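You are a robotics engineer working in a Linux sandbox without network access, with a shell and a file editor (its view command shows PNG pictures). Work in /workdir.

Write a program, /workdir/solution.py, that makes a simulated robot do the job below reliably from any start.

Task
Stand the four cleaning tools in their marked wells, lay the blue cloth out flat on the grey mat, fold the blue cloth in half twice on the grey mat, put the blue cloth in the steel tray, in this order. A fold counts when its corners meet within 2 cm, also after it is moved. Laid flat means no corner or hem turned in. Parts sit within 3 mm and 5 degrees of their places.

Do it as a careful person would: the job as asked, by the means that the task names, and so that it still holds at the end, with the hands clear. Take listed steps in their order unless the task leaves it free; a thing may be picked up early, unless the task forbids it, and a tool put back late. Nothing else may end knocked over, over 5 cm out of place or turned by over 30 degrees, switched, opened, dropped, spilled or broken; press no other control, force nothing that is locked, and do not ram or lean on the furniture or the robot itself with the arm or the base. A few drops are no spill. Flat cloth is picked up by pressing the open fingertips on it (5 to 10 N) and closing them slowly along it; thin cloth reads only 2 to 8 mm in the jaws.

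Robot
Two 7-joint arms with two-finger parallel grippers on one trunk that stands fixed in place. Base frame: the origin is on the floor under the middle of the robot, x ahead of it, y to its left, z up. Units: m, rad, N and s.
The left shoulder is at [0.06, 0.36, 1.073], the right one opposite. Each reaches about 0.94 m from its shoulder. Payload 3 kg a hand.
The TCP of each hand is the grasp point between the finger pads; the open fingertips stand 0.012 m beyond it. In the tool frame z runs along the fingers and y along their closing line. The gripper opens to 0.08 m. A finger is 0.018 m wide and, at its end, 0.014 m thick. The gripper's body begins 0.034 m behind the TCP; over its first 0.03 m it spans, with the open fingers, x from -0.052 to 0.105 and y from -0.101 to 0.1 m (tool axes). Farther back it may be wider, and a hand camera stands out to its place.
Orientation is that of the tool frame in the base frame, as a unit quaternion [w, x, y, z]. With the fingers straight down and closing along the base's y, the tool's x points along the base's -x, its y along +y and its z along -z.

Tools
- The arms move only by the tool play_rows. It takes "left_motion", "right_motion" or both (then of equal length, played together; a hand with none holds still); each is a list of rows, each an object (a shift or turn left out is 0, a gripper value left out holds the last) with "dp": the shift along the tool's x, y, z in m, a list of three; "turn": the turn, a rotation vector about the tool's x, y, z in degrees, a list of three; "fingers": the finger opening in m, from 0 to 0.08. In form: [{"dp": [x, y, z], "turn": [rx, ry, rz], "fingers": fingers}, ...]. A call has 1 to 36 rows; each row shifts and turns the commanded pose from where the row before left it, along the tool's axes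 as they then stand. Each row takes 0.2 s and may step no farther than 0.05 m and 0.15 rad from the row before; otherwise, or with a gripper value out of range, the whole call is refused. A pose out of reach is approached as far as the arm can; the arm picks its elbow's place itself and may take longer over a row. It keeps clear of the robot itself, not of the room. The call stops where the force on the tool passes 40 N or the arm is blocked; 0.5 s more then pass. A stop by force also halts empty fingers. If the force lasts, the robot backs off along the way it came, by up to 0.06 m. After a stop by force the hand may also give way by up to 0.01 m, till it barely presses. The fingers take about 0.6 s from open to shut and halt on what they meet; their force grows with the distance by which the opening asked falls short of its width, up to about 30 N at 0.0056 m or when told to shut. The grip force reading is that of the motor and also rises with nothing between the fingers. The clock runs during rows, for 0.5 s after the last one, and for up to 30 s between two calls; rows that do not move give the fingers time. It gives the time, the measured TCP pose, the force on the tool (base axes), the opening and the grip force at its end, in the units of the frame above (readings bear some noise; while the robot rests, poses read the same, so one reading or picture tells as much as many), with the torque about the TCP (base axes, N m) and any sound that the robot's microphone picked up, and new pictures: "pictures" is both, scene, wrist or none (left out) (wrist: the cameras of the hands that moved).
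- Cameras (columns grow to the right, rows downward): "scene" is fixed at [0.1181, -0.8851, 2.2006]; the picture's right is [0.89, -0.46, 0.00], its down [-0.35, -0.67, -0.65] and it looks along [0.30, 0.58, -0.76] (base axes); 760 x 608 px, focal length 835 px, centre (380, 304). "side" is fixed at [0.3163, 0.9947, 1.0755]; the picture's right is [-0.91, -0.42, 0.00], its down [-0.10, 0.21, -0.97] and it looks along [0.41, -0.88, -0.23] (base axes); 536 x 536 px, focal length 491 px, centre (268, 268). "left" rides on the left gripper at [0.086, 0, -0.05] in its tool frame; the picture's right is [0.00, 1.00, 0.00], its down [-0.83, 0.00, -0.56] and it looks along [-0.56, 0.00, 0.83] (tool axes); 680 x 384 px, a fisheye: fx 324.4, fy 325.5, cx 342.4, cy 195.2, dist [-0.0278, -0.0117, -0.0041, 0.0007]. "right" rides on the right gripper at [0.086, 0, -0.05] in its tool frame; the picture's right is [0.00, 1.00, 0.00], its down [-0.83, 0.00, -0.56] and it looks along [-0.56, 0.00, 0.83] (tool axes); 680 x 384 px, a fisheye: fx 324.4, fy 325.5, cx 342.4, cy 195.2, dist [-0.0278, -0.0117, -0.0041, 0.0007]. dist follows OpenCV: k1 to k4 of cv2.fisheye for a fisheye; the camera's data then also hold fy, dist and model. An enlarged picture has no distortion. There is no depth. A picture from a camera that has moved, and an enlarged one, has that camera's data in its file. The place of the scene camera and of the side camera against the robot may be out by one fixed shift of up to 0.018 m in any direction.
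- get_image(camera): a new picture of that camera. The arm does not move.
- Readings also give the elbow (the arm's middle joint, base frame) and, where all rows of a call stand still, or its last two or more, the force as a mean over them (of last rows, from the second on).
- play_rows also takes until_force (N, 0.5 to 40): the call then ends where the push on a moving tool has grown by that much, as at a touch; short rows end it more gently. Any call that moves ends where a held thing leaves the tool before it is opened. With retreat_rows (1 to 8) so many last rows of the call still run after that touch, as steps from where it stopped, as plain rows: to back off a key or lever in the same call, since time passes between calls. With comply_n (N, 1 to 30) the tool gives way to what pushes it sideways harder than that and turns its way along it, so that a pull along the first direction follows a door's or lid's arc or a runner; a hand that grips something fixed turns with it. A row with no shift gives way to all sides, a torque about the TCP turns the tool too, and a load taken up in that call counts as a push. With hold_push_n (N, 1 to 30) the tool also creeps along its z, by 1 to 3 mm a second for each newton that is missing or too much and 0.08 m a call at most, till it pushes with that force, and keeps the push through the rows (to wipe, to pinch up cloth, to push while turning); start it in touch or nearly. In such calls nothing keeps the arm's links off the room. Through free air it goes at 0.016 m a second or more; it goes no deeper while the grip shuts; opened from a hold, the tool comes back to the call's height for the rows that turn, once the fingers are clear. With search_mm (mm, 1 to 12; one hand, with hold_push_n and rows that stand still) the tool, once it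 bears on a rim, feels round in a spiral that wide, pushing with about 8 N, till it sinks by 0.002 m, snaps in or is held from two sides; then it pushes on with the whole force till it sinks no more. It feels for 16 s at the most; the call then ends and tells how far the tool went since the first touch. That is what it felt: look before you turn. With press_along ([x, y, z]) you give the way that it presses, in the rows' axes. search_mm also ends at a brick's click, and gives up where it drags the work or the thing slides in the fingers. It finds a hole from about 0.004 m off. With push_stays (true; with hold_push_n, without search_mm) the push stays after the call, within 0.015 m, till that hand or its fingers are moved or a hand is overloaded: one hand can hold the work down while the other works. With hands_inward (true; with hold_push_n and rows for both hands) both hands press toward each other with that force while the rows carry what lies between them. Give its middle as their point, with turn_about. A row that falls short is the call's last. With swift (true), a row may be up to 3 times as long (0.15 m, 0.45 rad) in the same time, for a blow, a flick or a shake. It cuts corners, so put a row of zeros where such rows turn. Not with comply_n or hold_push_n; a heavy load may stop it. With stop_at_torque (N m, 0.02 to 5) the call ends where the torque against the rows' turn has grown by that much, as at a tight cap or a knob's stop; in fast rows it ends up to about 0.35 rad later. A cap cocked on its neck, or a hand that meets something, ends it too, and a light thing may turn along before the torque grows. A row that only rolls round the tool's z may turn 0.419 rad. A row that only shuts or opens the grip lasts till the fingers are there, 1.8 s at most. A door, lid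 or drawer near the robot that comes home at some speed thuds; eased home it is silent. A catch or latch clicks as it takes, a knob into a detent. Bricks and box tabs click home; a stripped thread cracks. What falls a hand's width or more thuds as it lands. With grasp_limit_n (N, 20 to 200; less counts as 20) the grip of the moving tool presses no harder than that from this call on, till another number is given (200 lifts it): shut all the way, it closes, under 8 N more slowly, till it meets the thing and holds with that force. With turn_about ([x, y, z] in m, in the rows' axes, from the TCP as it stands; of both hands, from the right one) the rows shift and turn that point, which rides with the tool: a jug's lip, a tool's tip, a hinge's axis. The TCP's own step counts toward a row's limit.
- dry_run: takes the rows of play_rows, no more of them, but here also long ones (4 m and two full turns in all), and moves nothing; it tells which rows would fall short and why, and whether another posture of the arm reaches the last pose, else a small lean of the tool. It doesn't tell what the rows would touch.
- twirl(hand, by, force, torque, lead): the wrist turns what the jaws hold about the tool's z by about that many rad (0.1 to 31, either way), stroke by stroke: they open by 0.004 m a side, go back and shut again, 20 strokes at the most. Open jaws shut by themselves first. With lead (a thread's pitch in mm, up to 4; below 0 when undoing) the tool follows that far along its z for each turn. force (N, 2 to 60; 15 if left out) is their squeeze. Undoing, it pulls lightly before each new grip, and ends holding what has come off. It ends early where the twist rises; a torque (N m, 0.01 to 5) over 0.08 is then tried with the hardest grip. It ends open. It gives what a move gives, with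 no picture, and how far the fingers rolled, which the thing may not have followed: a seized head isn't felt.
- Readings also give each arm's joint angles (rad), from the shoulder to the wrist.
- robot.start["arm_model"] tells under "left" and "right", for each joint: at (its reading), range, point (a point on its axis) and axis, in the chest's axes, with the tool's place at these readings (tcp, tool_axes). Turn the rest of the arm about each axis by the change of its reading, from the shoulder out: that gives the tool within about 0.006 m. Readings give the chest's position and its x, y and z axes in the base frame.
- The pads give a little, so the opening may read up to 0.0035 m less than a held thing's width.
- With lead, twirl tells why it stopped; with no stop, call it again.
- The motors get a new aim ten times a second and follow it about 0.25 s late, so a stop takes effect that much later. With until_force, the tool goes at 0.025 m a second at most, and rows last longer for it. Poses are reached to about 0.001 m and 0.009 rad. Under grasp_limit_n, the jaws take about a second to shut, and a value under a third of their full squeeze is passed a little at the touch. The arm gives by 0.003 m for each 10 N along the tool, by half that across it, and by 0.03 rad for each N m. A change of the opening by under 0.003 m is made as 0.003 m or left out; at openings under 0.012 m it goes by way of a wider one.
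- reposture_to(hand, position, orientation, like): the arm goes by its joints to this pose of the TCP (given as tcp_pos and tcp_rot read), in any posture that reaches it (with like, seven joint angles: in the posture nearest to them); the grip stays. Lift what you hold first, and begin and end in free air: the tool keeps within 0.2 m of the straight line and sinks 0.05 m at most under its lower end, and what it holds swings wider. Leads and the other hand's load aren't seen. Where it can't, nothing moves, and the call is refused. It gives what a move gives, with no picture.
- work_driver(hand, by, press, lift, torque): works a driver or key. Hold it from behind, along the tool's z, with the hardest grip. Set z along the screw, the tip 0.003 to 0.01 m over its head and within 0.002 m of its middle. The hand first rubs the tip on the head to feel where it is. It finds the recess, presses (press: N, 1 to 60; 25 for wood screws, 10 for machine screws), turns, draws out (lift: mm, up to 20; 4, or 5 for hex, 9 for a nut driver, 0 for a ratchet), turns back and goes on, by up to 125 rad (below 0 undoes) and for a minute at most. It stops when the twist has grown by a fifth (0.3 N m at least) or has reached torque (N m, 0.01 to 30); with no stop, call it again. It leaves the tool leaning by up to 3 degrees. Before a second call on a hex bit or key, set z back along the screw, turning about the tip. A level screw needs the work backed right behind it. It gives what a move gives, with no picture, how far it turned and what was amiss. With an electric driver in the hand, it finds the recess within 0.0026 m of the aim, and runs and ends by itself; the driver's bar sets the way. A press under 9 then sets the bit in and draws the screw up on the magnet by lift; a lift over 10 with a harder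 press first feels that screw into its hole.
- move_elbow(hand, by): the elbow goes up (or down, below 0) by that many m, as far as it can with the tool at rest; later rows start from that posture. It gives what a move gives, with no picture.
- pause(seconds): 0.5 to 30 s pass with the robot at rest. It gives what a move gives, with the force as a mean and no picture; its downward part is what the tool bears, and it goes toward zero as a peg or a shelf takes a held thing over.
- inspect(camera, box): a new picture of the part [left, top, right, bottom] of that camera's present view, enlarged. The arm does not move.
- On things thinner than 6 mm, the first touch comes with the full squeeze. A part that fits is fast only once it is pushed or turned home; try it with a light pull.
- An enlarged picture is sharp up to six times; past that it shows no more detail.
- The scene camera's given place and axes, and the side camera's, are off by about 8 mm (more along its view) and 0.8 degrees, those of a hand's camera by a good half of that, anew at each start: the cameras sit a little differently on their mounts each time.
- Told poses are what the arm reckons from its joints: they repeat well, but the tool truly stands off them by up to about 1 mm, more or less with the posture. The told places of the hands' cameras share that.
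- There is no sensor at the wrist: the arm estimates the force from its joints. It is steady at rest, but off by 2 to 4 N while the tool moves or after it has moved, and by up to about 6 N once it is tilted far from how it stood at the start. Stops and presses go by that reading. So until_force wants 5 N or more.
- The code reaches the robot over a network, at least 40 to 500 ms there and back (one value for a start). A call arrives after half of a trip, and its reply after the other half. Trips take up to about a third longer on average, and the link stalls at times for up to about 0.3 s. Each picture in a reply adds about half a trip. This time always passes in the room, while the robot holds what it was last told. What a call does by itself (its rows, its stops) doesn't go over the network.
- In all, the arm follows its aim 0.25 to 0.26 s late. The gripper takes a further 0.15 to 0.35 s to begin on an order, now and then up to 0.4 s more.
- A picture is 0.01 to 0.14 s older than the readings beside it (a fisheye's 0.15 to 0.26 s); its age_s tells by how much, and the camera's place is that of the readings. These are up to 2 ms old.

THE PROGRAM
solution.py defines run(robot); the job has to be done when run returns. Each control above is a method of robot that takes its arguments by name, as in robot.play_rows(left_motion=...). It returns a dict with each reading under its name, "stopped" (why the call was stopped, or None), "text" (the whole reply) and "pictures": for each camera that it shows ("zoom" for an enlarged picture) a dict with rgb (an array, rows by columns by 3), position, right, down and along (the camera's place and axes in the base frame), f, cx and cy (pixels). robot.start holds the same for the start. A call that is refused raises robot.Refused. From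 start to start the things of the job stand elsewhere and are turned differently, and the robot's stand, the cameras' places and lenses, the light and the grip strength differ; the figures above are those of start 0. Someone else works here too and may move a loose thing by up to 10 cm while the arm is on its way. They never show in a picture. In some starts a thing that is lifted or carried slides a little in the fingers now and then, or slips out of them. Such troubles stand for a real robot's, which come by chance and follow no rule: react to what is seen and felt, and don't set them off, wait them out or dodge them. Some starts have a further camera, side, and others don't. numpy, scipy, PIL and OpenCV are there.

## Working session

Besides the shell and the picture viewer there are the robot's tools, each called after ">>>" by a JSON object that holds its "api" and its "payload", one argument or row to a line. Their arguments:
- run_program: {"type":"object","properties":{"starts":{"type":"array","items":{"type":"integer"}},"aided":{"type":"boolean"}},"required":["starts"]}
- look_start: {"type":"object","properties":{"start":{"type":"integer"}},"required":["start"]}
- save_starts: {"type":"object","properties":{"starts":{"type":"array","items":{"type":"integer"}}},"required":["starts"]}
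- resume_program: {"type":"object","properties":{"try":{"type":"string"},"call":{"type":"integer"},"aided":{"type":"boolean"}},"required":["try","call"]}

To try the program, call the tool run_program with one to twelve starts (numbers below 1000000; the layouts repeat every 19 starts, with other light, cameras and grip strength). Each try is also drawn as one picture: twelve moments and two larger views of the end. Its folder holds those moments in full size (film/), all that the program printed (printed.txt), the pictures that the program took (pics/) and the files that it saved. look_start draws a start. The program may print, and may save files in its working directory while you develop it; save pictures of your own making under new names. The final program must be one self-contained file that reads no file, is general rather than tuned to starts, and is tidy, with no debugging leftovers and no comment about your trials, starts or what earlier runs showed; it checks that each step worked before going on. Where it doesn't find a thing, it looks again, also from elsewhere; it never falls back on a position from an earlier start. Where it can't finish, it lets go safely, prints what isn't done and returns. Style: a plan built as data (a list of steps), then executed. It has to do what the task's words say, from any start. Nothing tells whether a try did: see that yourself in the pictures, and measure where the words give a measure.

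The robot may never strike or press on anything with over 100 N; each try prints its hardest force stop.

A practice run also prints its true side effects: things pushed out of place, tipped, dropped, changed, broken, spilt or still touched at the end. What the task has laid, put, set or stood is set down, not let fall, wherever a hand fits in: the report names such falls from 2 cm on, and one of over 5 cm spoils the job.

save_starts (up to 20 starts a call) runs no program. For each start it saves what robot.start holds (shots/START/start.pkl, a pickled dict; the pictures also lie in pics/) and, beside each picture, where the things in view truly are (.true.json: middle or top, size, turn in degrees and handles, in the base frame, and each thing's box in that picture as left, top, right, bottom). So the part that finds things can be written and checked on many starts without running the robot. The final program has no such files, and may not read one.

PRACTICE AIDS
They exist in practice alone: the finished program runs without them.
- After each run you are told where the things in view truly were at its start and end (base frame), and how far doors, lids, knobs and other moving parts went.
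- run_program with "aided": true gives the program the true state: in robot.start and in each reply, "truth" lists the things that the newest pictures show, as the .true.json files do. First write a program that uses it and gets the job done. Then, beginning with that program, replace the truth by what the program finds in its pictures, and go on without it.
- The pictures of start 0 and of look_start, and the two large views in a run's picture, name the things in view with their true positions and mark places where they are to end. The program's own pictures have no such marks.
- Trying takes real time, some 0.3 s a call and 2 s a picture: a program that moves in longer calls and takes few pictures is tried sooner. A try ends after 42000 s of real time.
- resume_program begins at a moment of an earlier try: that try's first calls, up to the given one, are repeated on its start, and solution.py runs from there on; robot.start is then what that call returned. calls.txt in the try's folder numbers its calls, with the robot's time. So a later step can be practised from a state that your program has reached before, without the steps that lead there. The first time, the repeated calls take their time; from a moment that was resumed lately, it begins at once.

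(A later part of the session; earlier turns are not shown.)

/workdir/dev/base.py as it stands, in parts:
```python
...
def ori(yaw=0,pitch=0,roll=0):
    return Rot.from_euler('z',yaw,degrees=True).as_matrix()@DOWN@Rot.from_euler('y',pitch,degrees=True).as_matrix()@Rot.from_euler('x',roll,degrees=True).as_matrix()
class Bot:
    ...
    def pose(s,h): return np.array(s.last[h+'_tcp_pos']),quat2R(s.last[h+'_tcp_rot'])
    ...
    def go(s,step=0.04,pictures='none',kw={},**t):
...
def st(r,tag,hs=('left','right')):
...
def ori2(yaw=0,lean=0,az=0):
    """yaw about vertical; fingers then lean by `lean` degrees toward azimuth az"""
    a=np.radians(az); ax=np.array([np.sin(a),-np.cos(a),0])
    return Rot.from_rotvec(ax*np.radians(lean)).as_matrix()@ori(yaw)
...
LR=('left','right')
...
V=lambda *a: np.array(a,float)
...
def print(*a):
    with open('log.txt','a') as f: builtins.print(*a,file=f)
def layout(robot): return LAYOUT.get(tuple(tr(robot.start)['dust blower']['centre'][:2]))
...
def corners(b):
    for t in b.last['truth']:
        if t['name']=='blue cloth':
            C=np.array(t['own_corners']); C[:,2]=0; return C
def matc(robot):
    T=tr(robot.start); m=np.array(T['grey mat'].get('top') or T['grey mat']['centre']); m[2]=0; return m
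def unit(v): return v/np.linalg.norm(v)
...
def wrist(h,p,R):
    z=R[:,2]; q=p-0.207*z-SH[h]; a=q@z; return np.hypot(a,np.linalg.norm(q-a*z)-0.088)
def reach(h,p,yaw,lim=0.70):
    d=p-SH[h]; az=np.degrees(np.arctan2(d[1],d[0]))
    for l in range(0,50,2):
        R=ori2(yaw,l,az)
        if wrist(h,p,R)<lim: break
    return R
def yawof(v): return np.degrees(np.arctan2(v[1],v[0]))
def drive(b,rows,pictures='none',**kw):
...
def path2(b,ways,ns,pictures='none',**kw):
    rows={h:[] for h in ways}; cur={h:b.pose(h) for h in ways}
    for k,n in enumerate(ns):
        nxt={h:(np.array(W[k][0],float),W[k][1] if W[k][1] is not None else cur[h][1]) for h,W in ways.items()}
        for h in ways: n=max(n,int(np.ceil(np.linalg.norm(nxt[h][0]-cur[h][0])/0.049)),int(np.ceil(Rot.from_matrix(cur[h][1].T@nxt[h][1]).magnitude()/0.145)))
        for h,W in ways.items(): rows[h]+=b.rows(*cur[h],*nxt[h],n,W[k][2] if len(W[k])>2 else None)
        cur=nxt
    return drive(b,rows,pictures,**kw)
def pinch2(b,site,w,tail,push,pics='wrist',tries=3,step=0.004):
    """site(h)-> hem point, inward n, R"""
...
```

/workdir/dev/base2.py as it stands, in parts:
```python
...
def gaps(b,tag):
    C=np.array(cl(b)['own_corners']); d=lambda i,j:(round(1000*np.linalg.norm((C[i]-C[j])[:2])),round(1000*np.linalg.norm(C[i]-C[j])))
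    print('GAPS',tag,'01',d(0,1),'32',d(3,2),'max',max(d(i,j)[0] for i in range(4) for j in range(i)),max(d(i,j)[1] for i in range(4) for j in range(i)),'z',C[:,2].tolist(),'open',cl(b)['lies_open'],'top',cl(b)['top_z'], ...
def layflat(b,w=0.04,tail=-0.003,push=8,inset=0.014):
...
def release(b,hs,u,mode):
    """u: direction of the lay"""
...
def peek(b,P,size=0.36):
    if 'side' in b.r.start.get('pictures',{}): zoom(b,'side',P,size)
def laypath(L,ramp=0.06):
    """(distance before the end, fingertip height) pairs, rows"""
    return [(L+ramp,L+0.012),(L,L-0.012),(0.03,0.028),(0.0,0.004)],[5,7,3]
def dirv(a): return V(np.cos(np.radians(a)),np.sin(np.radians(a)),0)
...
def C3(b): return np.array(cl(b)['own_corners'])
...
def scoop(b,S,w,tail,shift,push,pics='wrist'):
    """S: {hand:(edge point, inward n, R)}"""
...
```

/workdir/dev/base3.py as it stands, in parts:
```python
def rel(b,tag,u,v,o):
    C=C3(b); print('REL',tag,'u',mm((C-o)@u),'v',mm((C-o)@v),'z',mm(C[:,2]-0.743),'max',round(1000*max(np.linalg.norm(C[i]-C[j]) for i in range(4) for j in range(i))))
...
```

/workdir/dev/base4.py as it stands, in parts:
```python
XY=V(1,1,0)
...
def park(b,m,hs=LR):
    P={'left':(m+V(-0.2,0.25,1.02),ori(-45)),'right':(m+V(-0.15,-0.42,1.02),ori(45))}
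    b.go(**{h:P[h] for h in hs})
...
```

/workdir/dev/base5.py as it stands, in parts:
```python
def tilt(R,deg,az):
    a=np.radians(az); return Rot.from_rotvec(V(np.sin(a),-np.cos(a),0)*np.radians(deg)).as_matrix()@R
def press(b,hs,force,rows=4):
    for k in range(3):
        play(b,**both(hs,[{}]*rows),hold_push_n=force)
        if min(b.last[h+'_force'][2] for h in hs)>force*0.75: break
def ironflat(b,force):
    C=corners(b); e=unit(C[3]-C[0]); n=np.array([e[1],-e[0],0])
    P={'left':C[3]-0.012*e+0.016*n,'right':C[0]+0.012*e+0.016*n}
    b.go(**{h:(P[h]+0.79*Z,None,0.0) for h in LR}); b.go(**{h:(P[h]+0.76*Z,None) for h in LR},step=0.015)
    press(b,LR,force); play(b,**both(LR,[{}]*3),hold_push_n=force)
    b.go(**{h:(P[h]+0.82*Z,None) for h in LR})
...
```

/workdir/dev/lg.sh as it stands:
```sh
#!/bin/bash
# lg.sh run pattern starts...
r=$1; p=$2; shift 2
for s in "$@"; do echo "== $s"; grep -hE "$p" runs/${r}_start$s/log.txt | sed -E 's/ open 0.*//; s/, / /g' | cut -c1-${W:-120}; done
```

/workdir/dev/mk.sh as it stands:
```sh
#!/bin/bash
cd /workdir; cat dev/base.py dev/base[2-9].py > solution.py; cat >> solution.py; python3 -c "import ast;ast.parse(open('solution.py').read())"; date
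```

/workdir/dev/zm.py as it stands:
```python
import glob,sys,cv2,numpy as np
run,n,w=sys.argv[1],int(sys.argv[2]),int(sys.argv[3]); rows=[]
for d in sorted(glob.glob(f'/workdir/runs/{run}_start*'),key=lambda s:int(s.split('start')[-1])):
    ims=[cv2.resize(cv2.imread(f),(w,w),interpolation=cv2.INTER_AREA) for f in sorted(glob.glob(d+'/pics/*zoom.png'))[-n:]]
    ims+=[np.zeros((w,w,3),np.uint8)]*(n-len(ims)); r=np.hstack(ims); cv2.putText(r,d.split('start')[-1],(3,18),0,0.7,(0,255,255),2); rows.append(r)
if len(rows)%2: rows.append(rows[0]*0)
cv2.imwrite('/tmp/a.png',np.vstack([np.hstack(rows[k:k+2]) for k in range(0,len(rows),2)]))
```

```bash
cd /workdir; W=105 dev/lg.sh 019 '^var|^GAPS|^REL (closed|FOLD2|TRAY)|CRASH|scoop3|other arm' 0 1 2 3 4 5 6 7 8 9 11 14 | sed -E 's/ max (2[0-9][0-9]|3[0-9][0-9]).*//; s/^\[[^]]*\] //; s/^REL //'; python3 dev/zm.py 019 4 210
```

```text
== 0
var (0.05 0.05 2 0.028 0 0)
GAPS FOLD1 01 (1 2) 32 (5 5)
closed u [-12 -12 5 0] v [266 268 1 1] z [7 7 5 3]
FOLD2 u [7 5 2 -2] v [6 -10 0 -1] z [9 1 0 0] max 18
scoop3: r p[0.6195 0.1183 0.7565] F[0.2 -4.1 8.8] o0.009 g14.1
closed3 u [9 5 3 -2] v [5 -12 -1 -2] z [8 1 0 0] max 19
TRAY u [43 34 29 24] v [70 86 83 84] z [7 4 3 3] max 24
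== 1
var (0.06 0.05 2 0.036 0 0)
GAPS FOLD1 01 (1 2) 32 (4 4)
closed u [-22 -22 0 -4] v [281 284 17 19] z [-1 -1 6 5]
FOLD2 u [4 -1 3 -1] v [14 -1 -1 0] z [6 3 2 1] max 16
scoop3: r p[0.5651 0.1615 0.7563] F[1.7 -2.4 9.5] o0.0087 g18.6
closed3 u [4 -3 0 -5] v [7 -9 -10 -9] z [4 3 2 1] max 19
TRAY u [54 26 18 15] v [68 91 101 101] z [4 8 15 10] max 51
== 2
var (0.07 0.05 1.5 0.028 0.04 0)
GAPS FOLD1 01 (1 2) 32 (4 4)
closed u [-6 -11 2 -3] v [242 249 3 3] z [4 0 4 4]
FOLD2 u [3 -2 3 -1] v [16 -11 -1 0] z [16 0 1 0] max 33
scoop3: r p[0.6503 0.0295 0.7557] F[0.5 -3.4 9.9] o0.0031 g13.4
closed3 u [3 -5 1 -4] v [8 -17 -7 -6] z [14 0 1 0] max 31
TRAY u [82 78 72 63] v [38 58 60 62] z [10 3 2 2] max 32
== 3
var (0.08 0.05 1.5 0.036 0.04 0)
GAPS FOLD1 01 (5 6) 32 (5 5)
closed u [-39 -40 -7 -11] v [294 298 46 46] z [-2 -2 4 3]
FOLD2 u [-4 -2 4 0] v [101 93 2 2] z [6 11 4 3] max 99
scoop3: r p[0.6428 0.0396 0.7542] F[-5.8 -2.2 10.8] o0.0 g0.0
closed3 u [-3 -1 4 0] v [52 44 -48 -48] z [6 11 4 3] max 99
TRAY u [-194 -192 -186 -190] v [255 263 354 354] z [6 11 4 3] max 99
== 4
var (0.05 0 2 0.036 0 0)
GAPS FOLD1 01 (2 3) 32 (5 5)
closed u [-11 -15 3 -2] v [266 270 1 2] z [0 0 5 4]
FOLD2 u [7 4 3 -2] v [14 -2 -1 0] z [6 3 2 1] max 18
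scoop3: r p[0.6181 0.0583 0.757] F[0.8 -0.9 9.8] o0.0057 g4.4
closed3 u [9 6 5 -1] v [12 -4 -3 -1] z [5 3 2 1] max 18
TRAY u [32 20 26 25] v [73 88 91 90] z [6 5 5 4] max 19
== 5
var (0.06 0 2 0.028 0 0)
GAPS FOLD1 01 (1 2) 32 (6 6)
closed u [-12 -20 1 -5] v [280 283 15 16] z [4 0 6 4]
FOLD2 u [5 -1 3 -3] v [14 -5 0 0] z [5 2 1 0] max 20
scoop3: r p[0.4632 0.0882 0.7567] F[0.8 -2.4 9.9] o0.0063 g5.5
closed3 u [6 -2 2 -4] v [9 -10 -6 -6] z [4 2 1 0] max 21
TRAY u [42 30 37 25] v [81 91 90 97] z [5 6 5 7] max 23
== 6
var (0.07 0 1.5 0.036 0 -1)
GAPS FOLD1 01 (2 3) 32 (5 5)
closed u [-40 -29 -1 -6] v [268 277 21 21] z [5 0 5 4]
FOLD2 u [3 2 2 -2] v [70 73 0 0] z [9 9 5 3] max 73
scoop3: r p[0.6611 0.0602 0.7565] F[-1.2 -1.4 11.6] o0.0 g21.1
closed3 u [4 3 3 -2] v [38 39 -31 -30] z [9 9 5 3] max 70
TRAY u [-179 -181 -181 -186] v [333 331 401 401] z [9 9 5 3] max 70
== 7
var (0.08 0 1.5 0.028 0 -1)
GAPS FOLD1 01 (5 5) 32 (5 5)
closed u [-28 -36 -5 -10] v [289 295 44 44] z [9 1 3 3]
FOLD2 u [3 6 4 -1] v [87 67 3 2] z [8 7 1 1] max 85
scoop3: r p[0.5078 -0.0273 0.7541] F[-2.0 -11.3 10.9] o0.0 g23.3
closed3 u [0 4 1 -4] v [47 27 -37 -38] z [8 7 1 1] max 85
TRAY u [-186 -182 -184 -189] v [297 317 381 382] z [8 7 1 1] max 85
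== 8
var (0.05 0.05 1 0.028 0.04 0)
GAPS FOLD1 01 (2 3) 32 (4 4)
closed u [-11 -11 2 -2] v [267 269 1 2] z [4 3 6 4]
FOLD2 u [3 3 2 -1] v [13 -2 -1 0] z [6 3 2 1] max 15
scoop3: r p[0.5588 0.0141 0.7565] F[1.9 -1.4 10.6] o0.0069 g4.5
closed3 u [3 -4 -4 -8] v [7 -15 -14 -14] z [5 3 2 1] max 24
TRAY u [87 70 68 64] v [41 77 78 76] z [3 4 3 2] max 42
== 9
var (0.06 0.05 1 0.036 0.04 0)
GAPS FOLD1 01 (4 4) 32 (5 5)
closed u [-12 -14 2 -2] v [258 262 -4 -2] z [8 7 3 3]
FOLD2 u [3 1 2 -1] v [22 3 0 0] z [11 4 1 0] max 25
scoop3: r p[0.6059 0.1311 0.7569] F[-0.2 -2.3 9.4] o0.0073 g8.9
closed3 u [7 -1 1 -3] v [13 -11 -14 -14] z [10 4 1 0] max 30
TRAY u [92 75 74 46] v [37 68 69 85] z [2 4 2 10] max 67
== 11
var (0.06 0.05 2 0.022 0 0)
GAPS FOLD1 01 (1 2) 32 (9 9)
closed u [-18 -20 5 -2] v [261 263 -4 -1] z [0 2 2 2]
FOLD2 u [5 4 4 -2] v [13 0 -3 2] z [4 5 3 1] max 16
scoop3: r p[0.5649 0.0675 0.7572] F[0.4 -2.7 8.6] o0.002 g17.5
closed3 u [0 -5 -3 -11] v [5 -8 -10 -7] z [4 5 3 0] max 17
TRAY u [37 21 23 18] v [77 92 95 90] z [6 8 5 3] max 23
== 14
var (0.07 0.05 1 0.022 0 0)
GAPS FOLD1 01 (2 2) 32 (7 7)
closed u [-11 -9 3 -4] v [245 245 3 3] z [16 17 6 4]
FOLD2 u [-6 -6 4 -2] v [17 1 0 0] z [17 24 3 2] max 24
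scoop3: r p[0.5037 0.1152 0.7564] F[0.0 -0.9 8.5] o0.0019 g11.1
closed3 u [0 -1 4 -2] v [14 1 -7 -6] z [15 26 2 1] max 26
TRAY u [71 45 52 47] v [61 96 92 89] z [12 3 3 2] max 45
```

View /tmp/a.png

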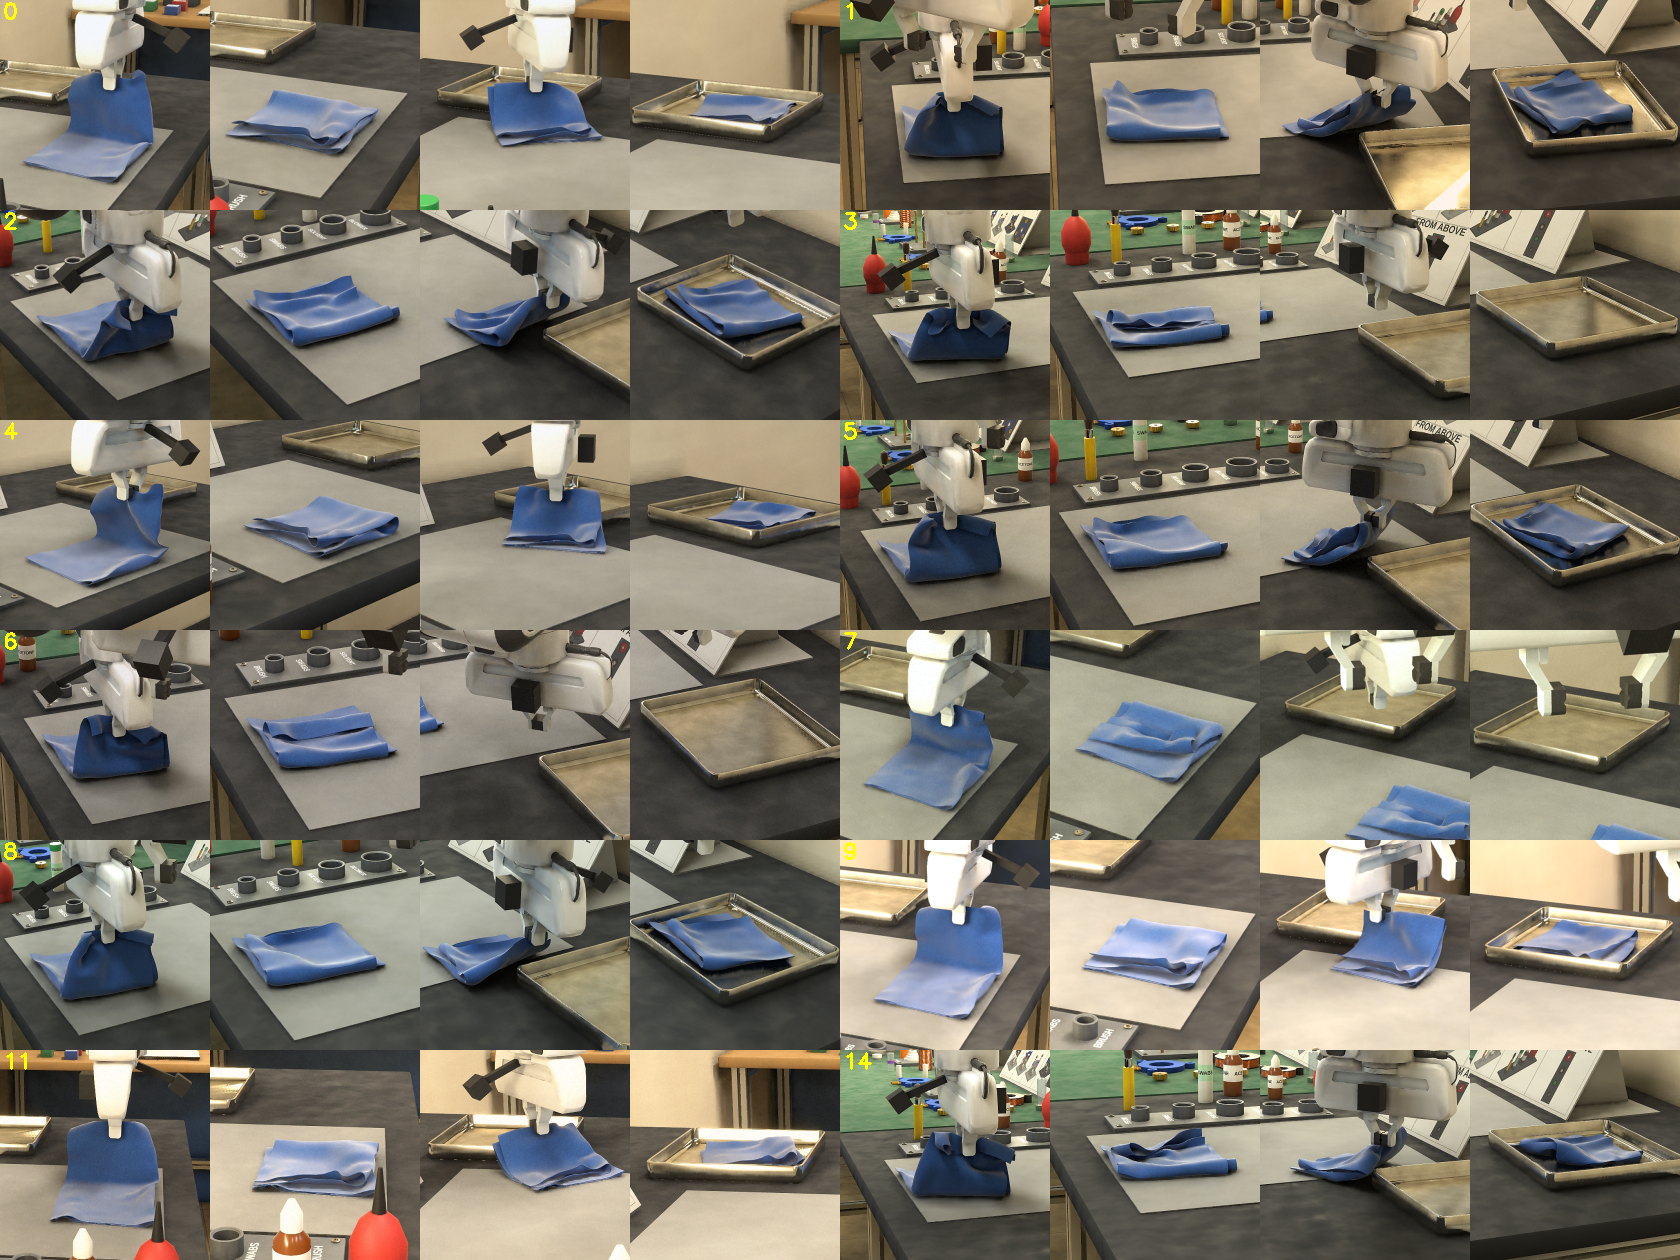

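```bash
cd /workdir; ls runs/019_start4/pics | grep png | tr '\n' ' '; for s in 4 8 11 0; do grep -hE "^REL (closed |top|down|FOLD2|mid|in)" runs/019_start$s/log.txt | cut -c1-100; done; python3 - <<'EOF'
import glob,cv2,numpy as np
rows=[]
for s in (4,8,11,0):
    fs=sorted(glob.glob(f'/workdir/runs/019_start{s}/pics/*.png')); z=[i for i,f in enumerate(fs) if 'zoom' in f]
    L=[f for f in fs[z[0]:z[1]] if 'left' in f]; R=[f for f in fs[z[1]:z[2]] if 'right' in f]
    top=[f for f in fs[:z[0]] if 'left' in f][-1]
    ims=[cv2.imread(f)[:,130:550] for f in (top,L[0],L[-1],R[0])]
    rows.append(np.hstack(ims))
cv2.imwrite('/tmp/a.png',np.vstack(rows))
EOF
```

```text
000_left.png 000_right.png 000_scene.png 000_side.png 012_left.png 012_right.png 019_left.png 019_right.png 033_left.png 033_right.png 039_left.png 039_right.png 047_left.png 048_left.png 050_zoom.png 051_left.png 053_left.png 056_zoom.png 058_right.png 063_right.png 066_zoom.png 067_right.png 070_right.png 071_zoom.png REL closed u [-11, -15, 3, -2] v [266, 270, 1, 2] z [0, 0, 5, 4] max 269
REL top u [-13, -17, 4, -2] v [170, 175, 0, 2] z [74, 75, 5, 3] max 189
REL down u [-7, -10, 3, -2] v [71, 75, -1, 0] z [11, 11, 3, 2] max 77
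REL FOLD2 u [7, 4, 3, -2] v [14, -2, -1, 0] z [6, 3, 2, 1] max 18
REL mid u [-75, -88, -84, -88] v [250, 261, 262, 258] z [5, 3, 2, 1] max 17
REL in u [31, 21, 26, 25] v [71, 86, 91, 90] z [6, 5, 5, 4] max 21
REL closed u [-11, -11, 2, -2] v [267, 269, 1, 2] z [4, 3, 6, 4] max 268
REL top u [-11, -16, 4, 0] v [220, 225, 39, 40] z [75, 73, 6, 4] max 199
REL down u [-6, -10, 2, -2] v [73, 77, -1, 0] z [14, 11, 5, 4] max 78
REL FOLD2 u [3, 3, 2, -1] v [13, -2, -1, 0] z [6, 3, 2, 1] max 15
REL mid u [-19, -36, -36, -40] v [196, 230, 230, 229] z [4, 3, 2, 1] max 39
REL in u [87, 70, 68, 64] v [41, 77, 78, 76] z [3, 4, 3, 2] max 42
REL closed u [-18, -20, 5, -2] v [261, 263, -4, -1] z [0, 2, 2, 2] max 268
REL top u [-13, -17, 4, -3] v [222, 224, 26, 29] z [72, 73, 2, 2] max 211
REL down u [-4, -9, 4, -3] v [82, 85, -3, 1] z [11, 14, 1, 1] max 89
REL FOLD2 u [5, 4, 4, -2] v [13, 0, -3, 2] z [4, 5, 3, 1] max 16
REL mid u [-85, -98, -96, -100] v [239, 247, 250, 243] z [4, 5, 3, 0] max 16
REL in u [35, 20, 22, 17] v [75, 92, 95, 90] z [6, 8, 5, 3] max 24
REL closed u [-12, -12, 5, 0] v [266, 268, 1, 1] z [7, 7, 5, 3] max 268
REL top u [-13, -23, 5, 0] v [223, 228, 41, 41] z [80, 78, 5, 4] max 203
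REL down u [-7, -20, 2, -3] v [74, 81, 0, -1] z [13, 11, 5, 3] max 84
REL FOLD2 u [7, 5, 2, -2] v [6, -10, 0, -1] z [9, 1, 0, 0] max 18
REL mid u [-76, -91, -87, -91] v [242, 255, 247, 245] z [9, 1, 0, 0] max 21
REL in u [43, 34, 29, 24] v [69, 86, 83, 85] z [8, 4, 3, 3] max 25
```

View /tmp/a.png

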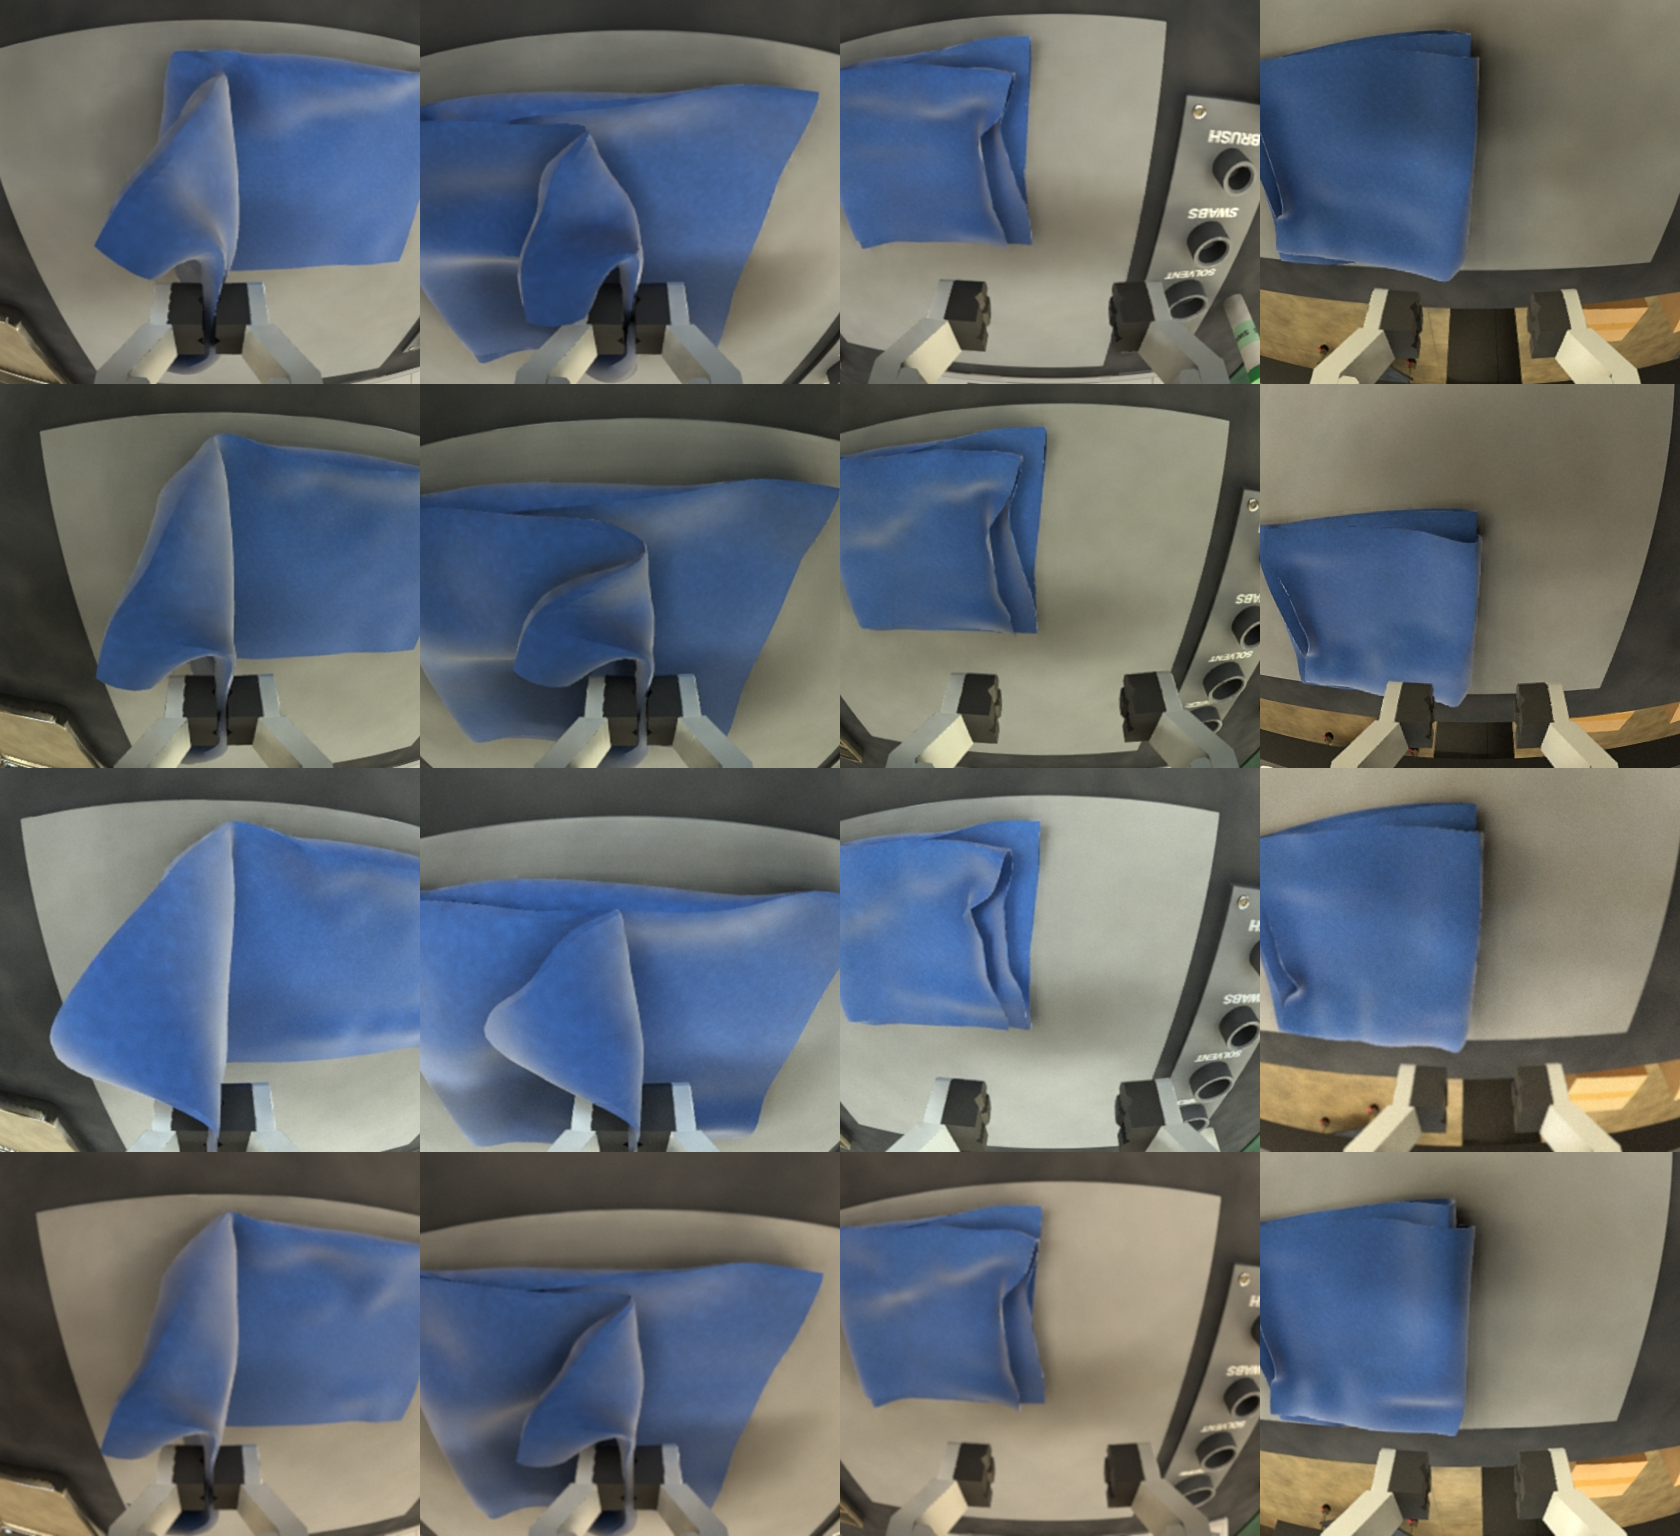

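```bash
cd /workdir; cat > dev/base7.py <<'EOF'
def fold1d(b,m,sg,w=0.04,inset=0.016,bias=0.002):
    """sg=+1: open side far"""
    def site(h):
        if h is None: return LR
        C=corners(b); e=unit(C[2]-C[1]); n=np.array([e[1],-e[0],0]); s=1 if h=='left' else -1
        p=(C[2] if s>0 else C[1])-(0.138-sg*bias)*n-s*inset*e
        return p,n,reach(h,p+0.755*Z,yawof(e)-90-90*s,0.708)
    b.go(**{h:(site(h)[0]+0.82*Z,site(h)[2]) for h in LR})
    G=pinch2(b,site,w,-w/2,8,pics='none')
    if not G: return
    d=np.linalg.norm(G['left'][0]-G['right'][0])/2+0.001
    st(path2(b,{h:[(G[h][0]+0.79*Z,None),(G[h][0]+0.89*Z,None)] for h in LR},[3,6]),'hang')
    if min(b.last[h+'_opening'] for h in LR)<0.0005: return
    u=sg*X; S=m+V(-0.1,-0.03,0); E=S-0.049*u; W={h:[] for h in LR}
    pts,ns=laypath(0.138-w/2,0.03)
    for back,hh in pts:
        for h,s in(('right',-1),('left',1)):
            p=E+back*u+s*d*Y+(0.7548+hh)*Z; W[h].append((p,reach(h,p,-90*s,0.708)))
    st(path2(b,W,[9]+ns),'laid1')
    release(b,LR,-u,'push'); rel(b,'FOLD1',u,Y,S); gaps(b,'FOLD1')
    return True
def flip3(b,m,sg,w,s,drop,h='left',over=0.0,off=0.069):
    C=C3(b)*XY; g=unit(C[[0,1]].mean(0)-C[[2,3]].mean(0)); u=sg*np.array([-g[1],g[0],0]); o=C[[2,3]].mean(0)
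    K=C[[0,1]].mean(0); K=K+(max(C[[0,1]]@g)-K@g)*g; P=K-off*u; y=yawof(g)+90
    R0=ori(y); Rs=ori2(y,np.degrees(drop/(w+0.014)),yawof(-g))
    park(b,m,['right']); b.go(**{h:(P+0.9*Z,Rs,w)})
    st(scoop(b,{h:(P,-g,Rs)},w,-0.005,0.5,8,pics='none'),'scoop',[h]); rel(b,'closed',u,g,o)
    e=w-0.005; p=b.pose(h)[0]*XY; r=0.138-e
    arc=lambda a:(s-r*(1-np.cos(np.radians(a))),0.762+0.85*r*np.sin(np.radians(a)))
    zt=0.762+0.85*r
    pts=[arc(a) for a in (15,30,50,70,90)] if s<0.005 else [(-0.003,0.785),((s-0.04)/2,(0.785+zt)/2+0.01),(s-0.04,zt),((s-0.04+s-r)/2,zt+0.003),arc(90)]
    st(path2(b,{h:[(p+a*g+z*Z,R0) for a,z in pts]},[2]*5,'wrist'),'top',[h]); rel(b,'top',u,g,o)
    o=C3(b)[[2,3]].mean(0)*XY
    q=o-off*u+(e-over)*g
    W=[(q+r*(1+np.cos(a))*g+(0.762+0.85*r*np.sin(a))*Z,R0) for a in np.radians([110,130,150])]+[(q+0.772*Z,None)]
    st(path2(b,{h:W},[2,1,1,4]),'down',[h]); rel(b,'down',u,g,o)
    drive(b,{h:[{'fingers':0.04}]})
    path2(b,{h:[(q+0.776*Z,None),(q+0.774*Z-(e+0.015)*g,None),(q+0.83*Z-(e+0.015)*g,None)]},[1,6,3],'wrist'); rel(b,'FOLD2',u,g,o)
    return o,u,g
def stroke(b,h,o,u,g,R,inset,force,length,n,z0=0.742):
    P=o-inset*u+0.034*g
    b.go(**{h:(P+0.03*g+(z0+0.07)*Z,R,0.0)})
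    path2(b,{h:[(P+0.03*g+(z0+0.028)*Z,None),(P+(z0+0.022)*Z,None)]},[3,4])
    press(b,[h],force)
    for k in range(n):
        drive(b,{h:[{'dp':(R.T@(-g*length/3)).tolist()}]*3},hold_push_n=force); rel(b,'slide',u,g,o)
    path2(b,{h:[(b.pose(h)[0]+0.07*Z,None)]},[3],'wrist'); rel(b,'STROKED',u,g,o)
def drag4(b,m,u,g,w,zc,low,back):
    h='right'; T=m+V(0.145,-0.325,0); C=C3(b)*XY; o=C.mean(0); Q=o+0.069*(g-u); n=-g
    P=o+0.133*g-0.069*u; y0=yawof(g)+270
    Rs=ori(y0); b.go(right=(P+0.9*Z,ori(90))); b.go(right=(P+0.84*Z,Rs,w),pictures='wrist')
    st(scoop(b,{h:(P,n,Rs)},w+0.006,-0.011,0.5,10,pics='none'),'scoop3',[h]); rel(b,'closed3',u,g,o)
    p0=b.pose(h)[0]*XY; a0=yawof(p0-Q); r=np.linalg.norm(p0-Q)
    T1=T-V(np.clip(T[0]-0.85,0,0.015)-0.008,0,0); a1=-92
    P1=T1+(r+0.014)*dirv(a1); W=[]
    c1=p0+0.12*dirv(-35); c2=P1-0.2*dirv(a1); c=Q.copy(); N=28
    for k in np.linspace(0,1,N+1)[1:]:
        q=(1-k)**3*p0+3*k*(1-k)**2*c1+3*k*k*(1-k)*c2+k**3*P1; c=q-0.07*unit(q-c); a=yawof(q-c)
        gap=np.max(np.abs(q-T)[:2])-0.105
        up=np.clip(1-(gap-0.05)/0.06,0,1) if low else min(1,k/0.2)
        up=min(up,(1-k)/0.14); q=q+(0.763+(zc-0.763)*up)*Z; y=y0+a-a0; az=y-180
        Rl=lambda l: tilt(ori2(y,l,az),back*up,a+180)
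        l=next((l for l in range(0,44,2) if wrist(h,q,Rl(l))<0.708),44); W.append((q,Rl(l)))
    st(path2(b,{h:W[:12]},[1]*12),'mid',[h]); rel(b,'mid',X,Y,T)
    st(path2(b,{h:W[12:19]},[1]*7),'rim',[h]); rel(b,'rim',X,Y,T); peek(b,W[18][0]-0.04*Z+0.04*Y,0.3)
    st(path2(b,{h:W[19:]},[1]*9),'in',[h]); rel(b,'in',X,Y,T)
    drive(b,{h:[{'fingers':0.025}]}); path2(b,{h:[(b.pose(h)[0]+0.05*Z,None),(T+V(-0.05,0,0.88),W[-1][1])]},[3,5],'wrist'); rel(b,'TRAY',X,Y,T); peek(b,T+0.75*Z,0.3)
EOF
dev/mk.sh <<'EOF'
@guard
def run(robot):
    b=Bot(robot); L=layout(robot); m=matc(robot)
    # side, w, drop | inset, force | zc, low, back
    var={0:(1,.05,.0018,.025,3,.79,1,0),1:(1,.05,.0012,.069,5,.80,1,0),2:(1,.055,.0018,.025,5,.80,1,15),3:(1,.045,.0018,.045,3,.79,0,0),4:(1,.05,.0012,.045,8,.785,1,0),5:(1,.05,.0018,.069,3,.80,1,20),
         6:(-1,.05,.0018,.025,3,.79,1,0),7:(-1,.05,.0012,.069,5,.80,1,20),8:(-1,.055,.0018,.025,5,.80,1,0),9:(-1,.045,.0018,.045,3,.79,0,0),14:(-1,.05,.0012,.045,8,.785,1,0),11:(-1,.045,.0018,.069,3,.80,1,15)}[L]; print('var',var)
    if not layflat(b): return
    ironflat(b,15); rel(b,'ironed',X,Y,m)
    if not fold1d(b,m,var[0]): return
    o,u,g=flip3(b,m,var[0],var[1],0.04,var[2])
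    stroke(b,'left',o,u,g,ori(yawof(g)+90),var[3],var[4],0.006,2)
    park(b,m,['left']); peek(b,o+0.069*(g-u)+0.76*Z,0.25)
    drag4(b,m,u,g,0.03,*var[5:])
EOF
```

```text
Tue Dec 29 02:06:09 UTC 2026
```

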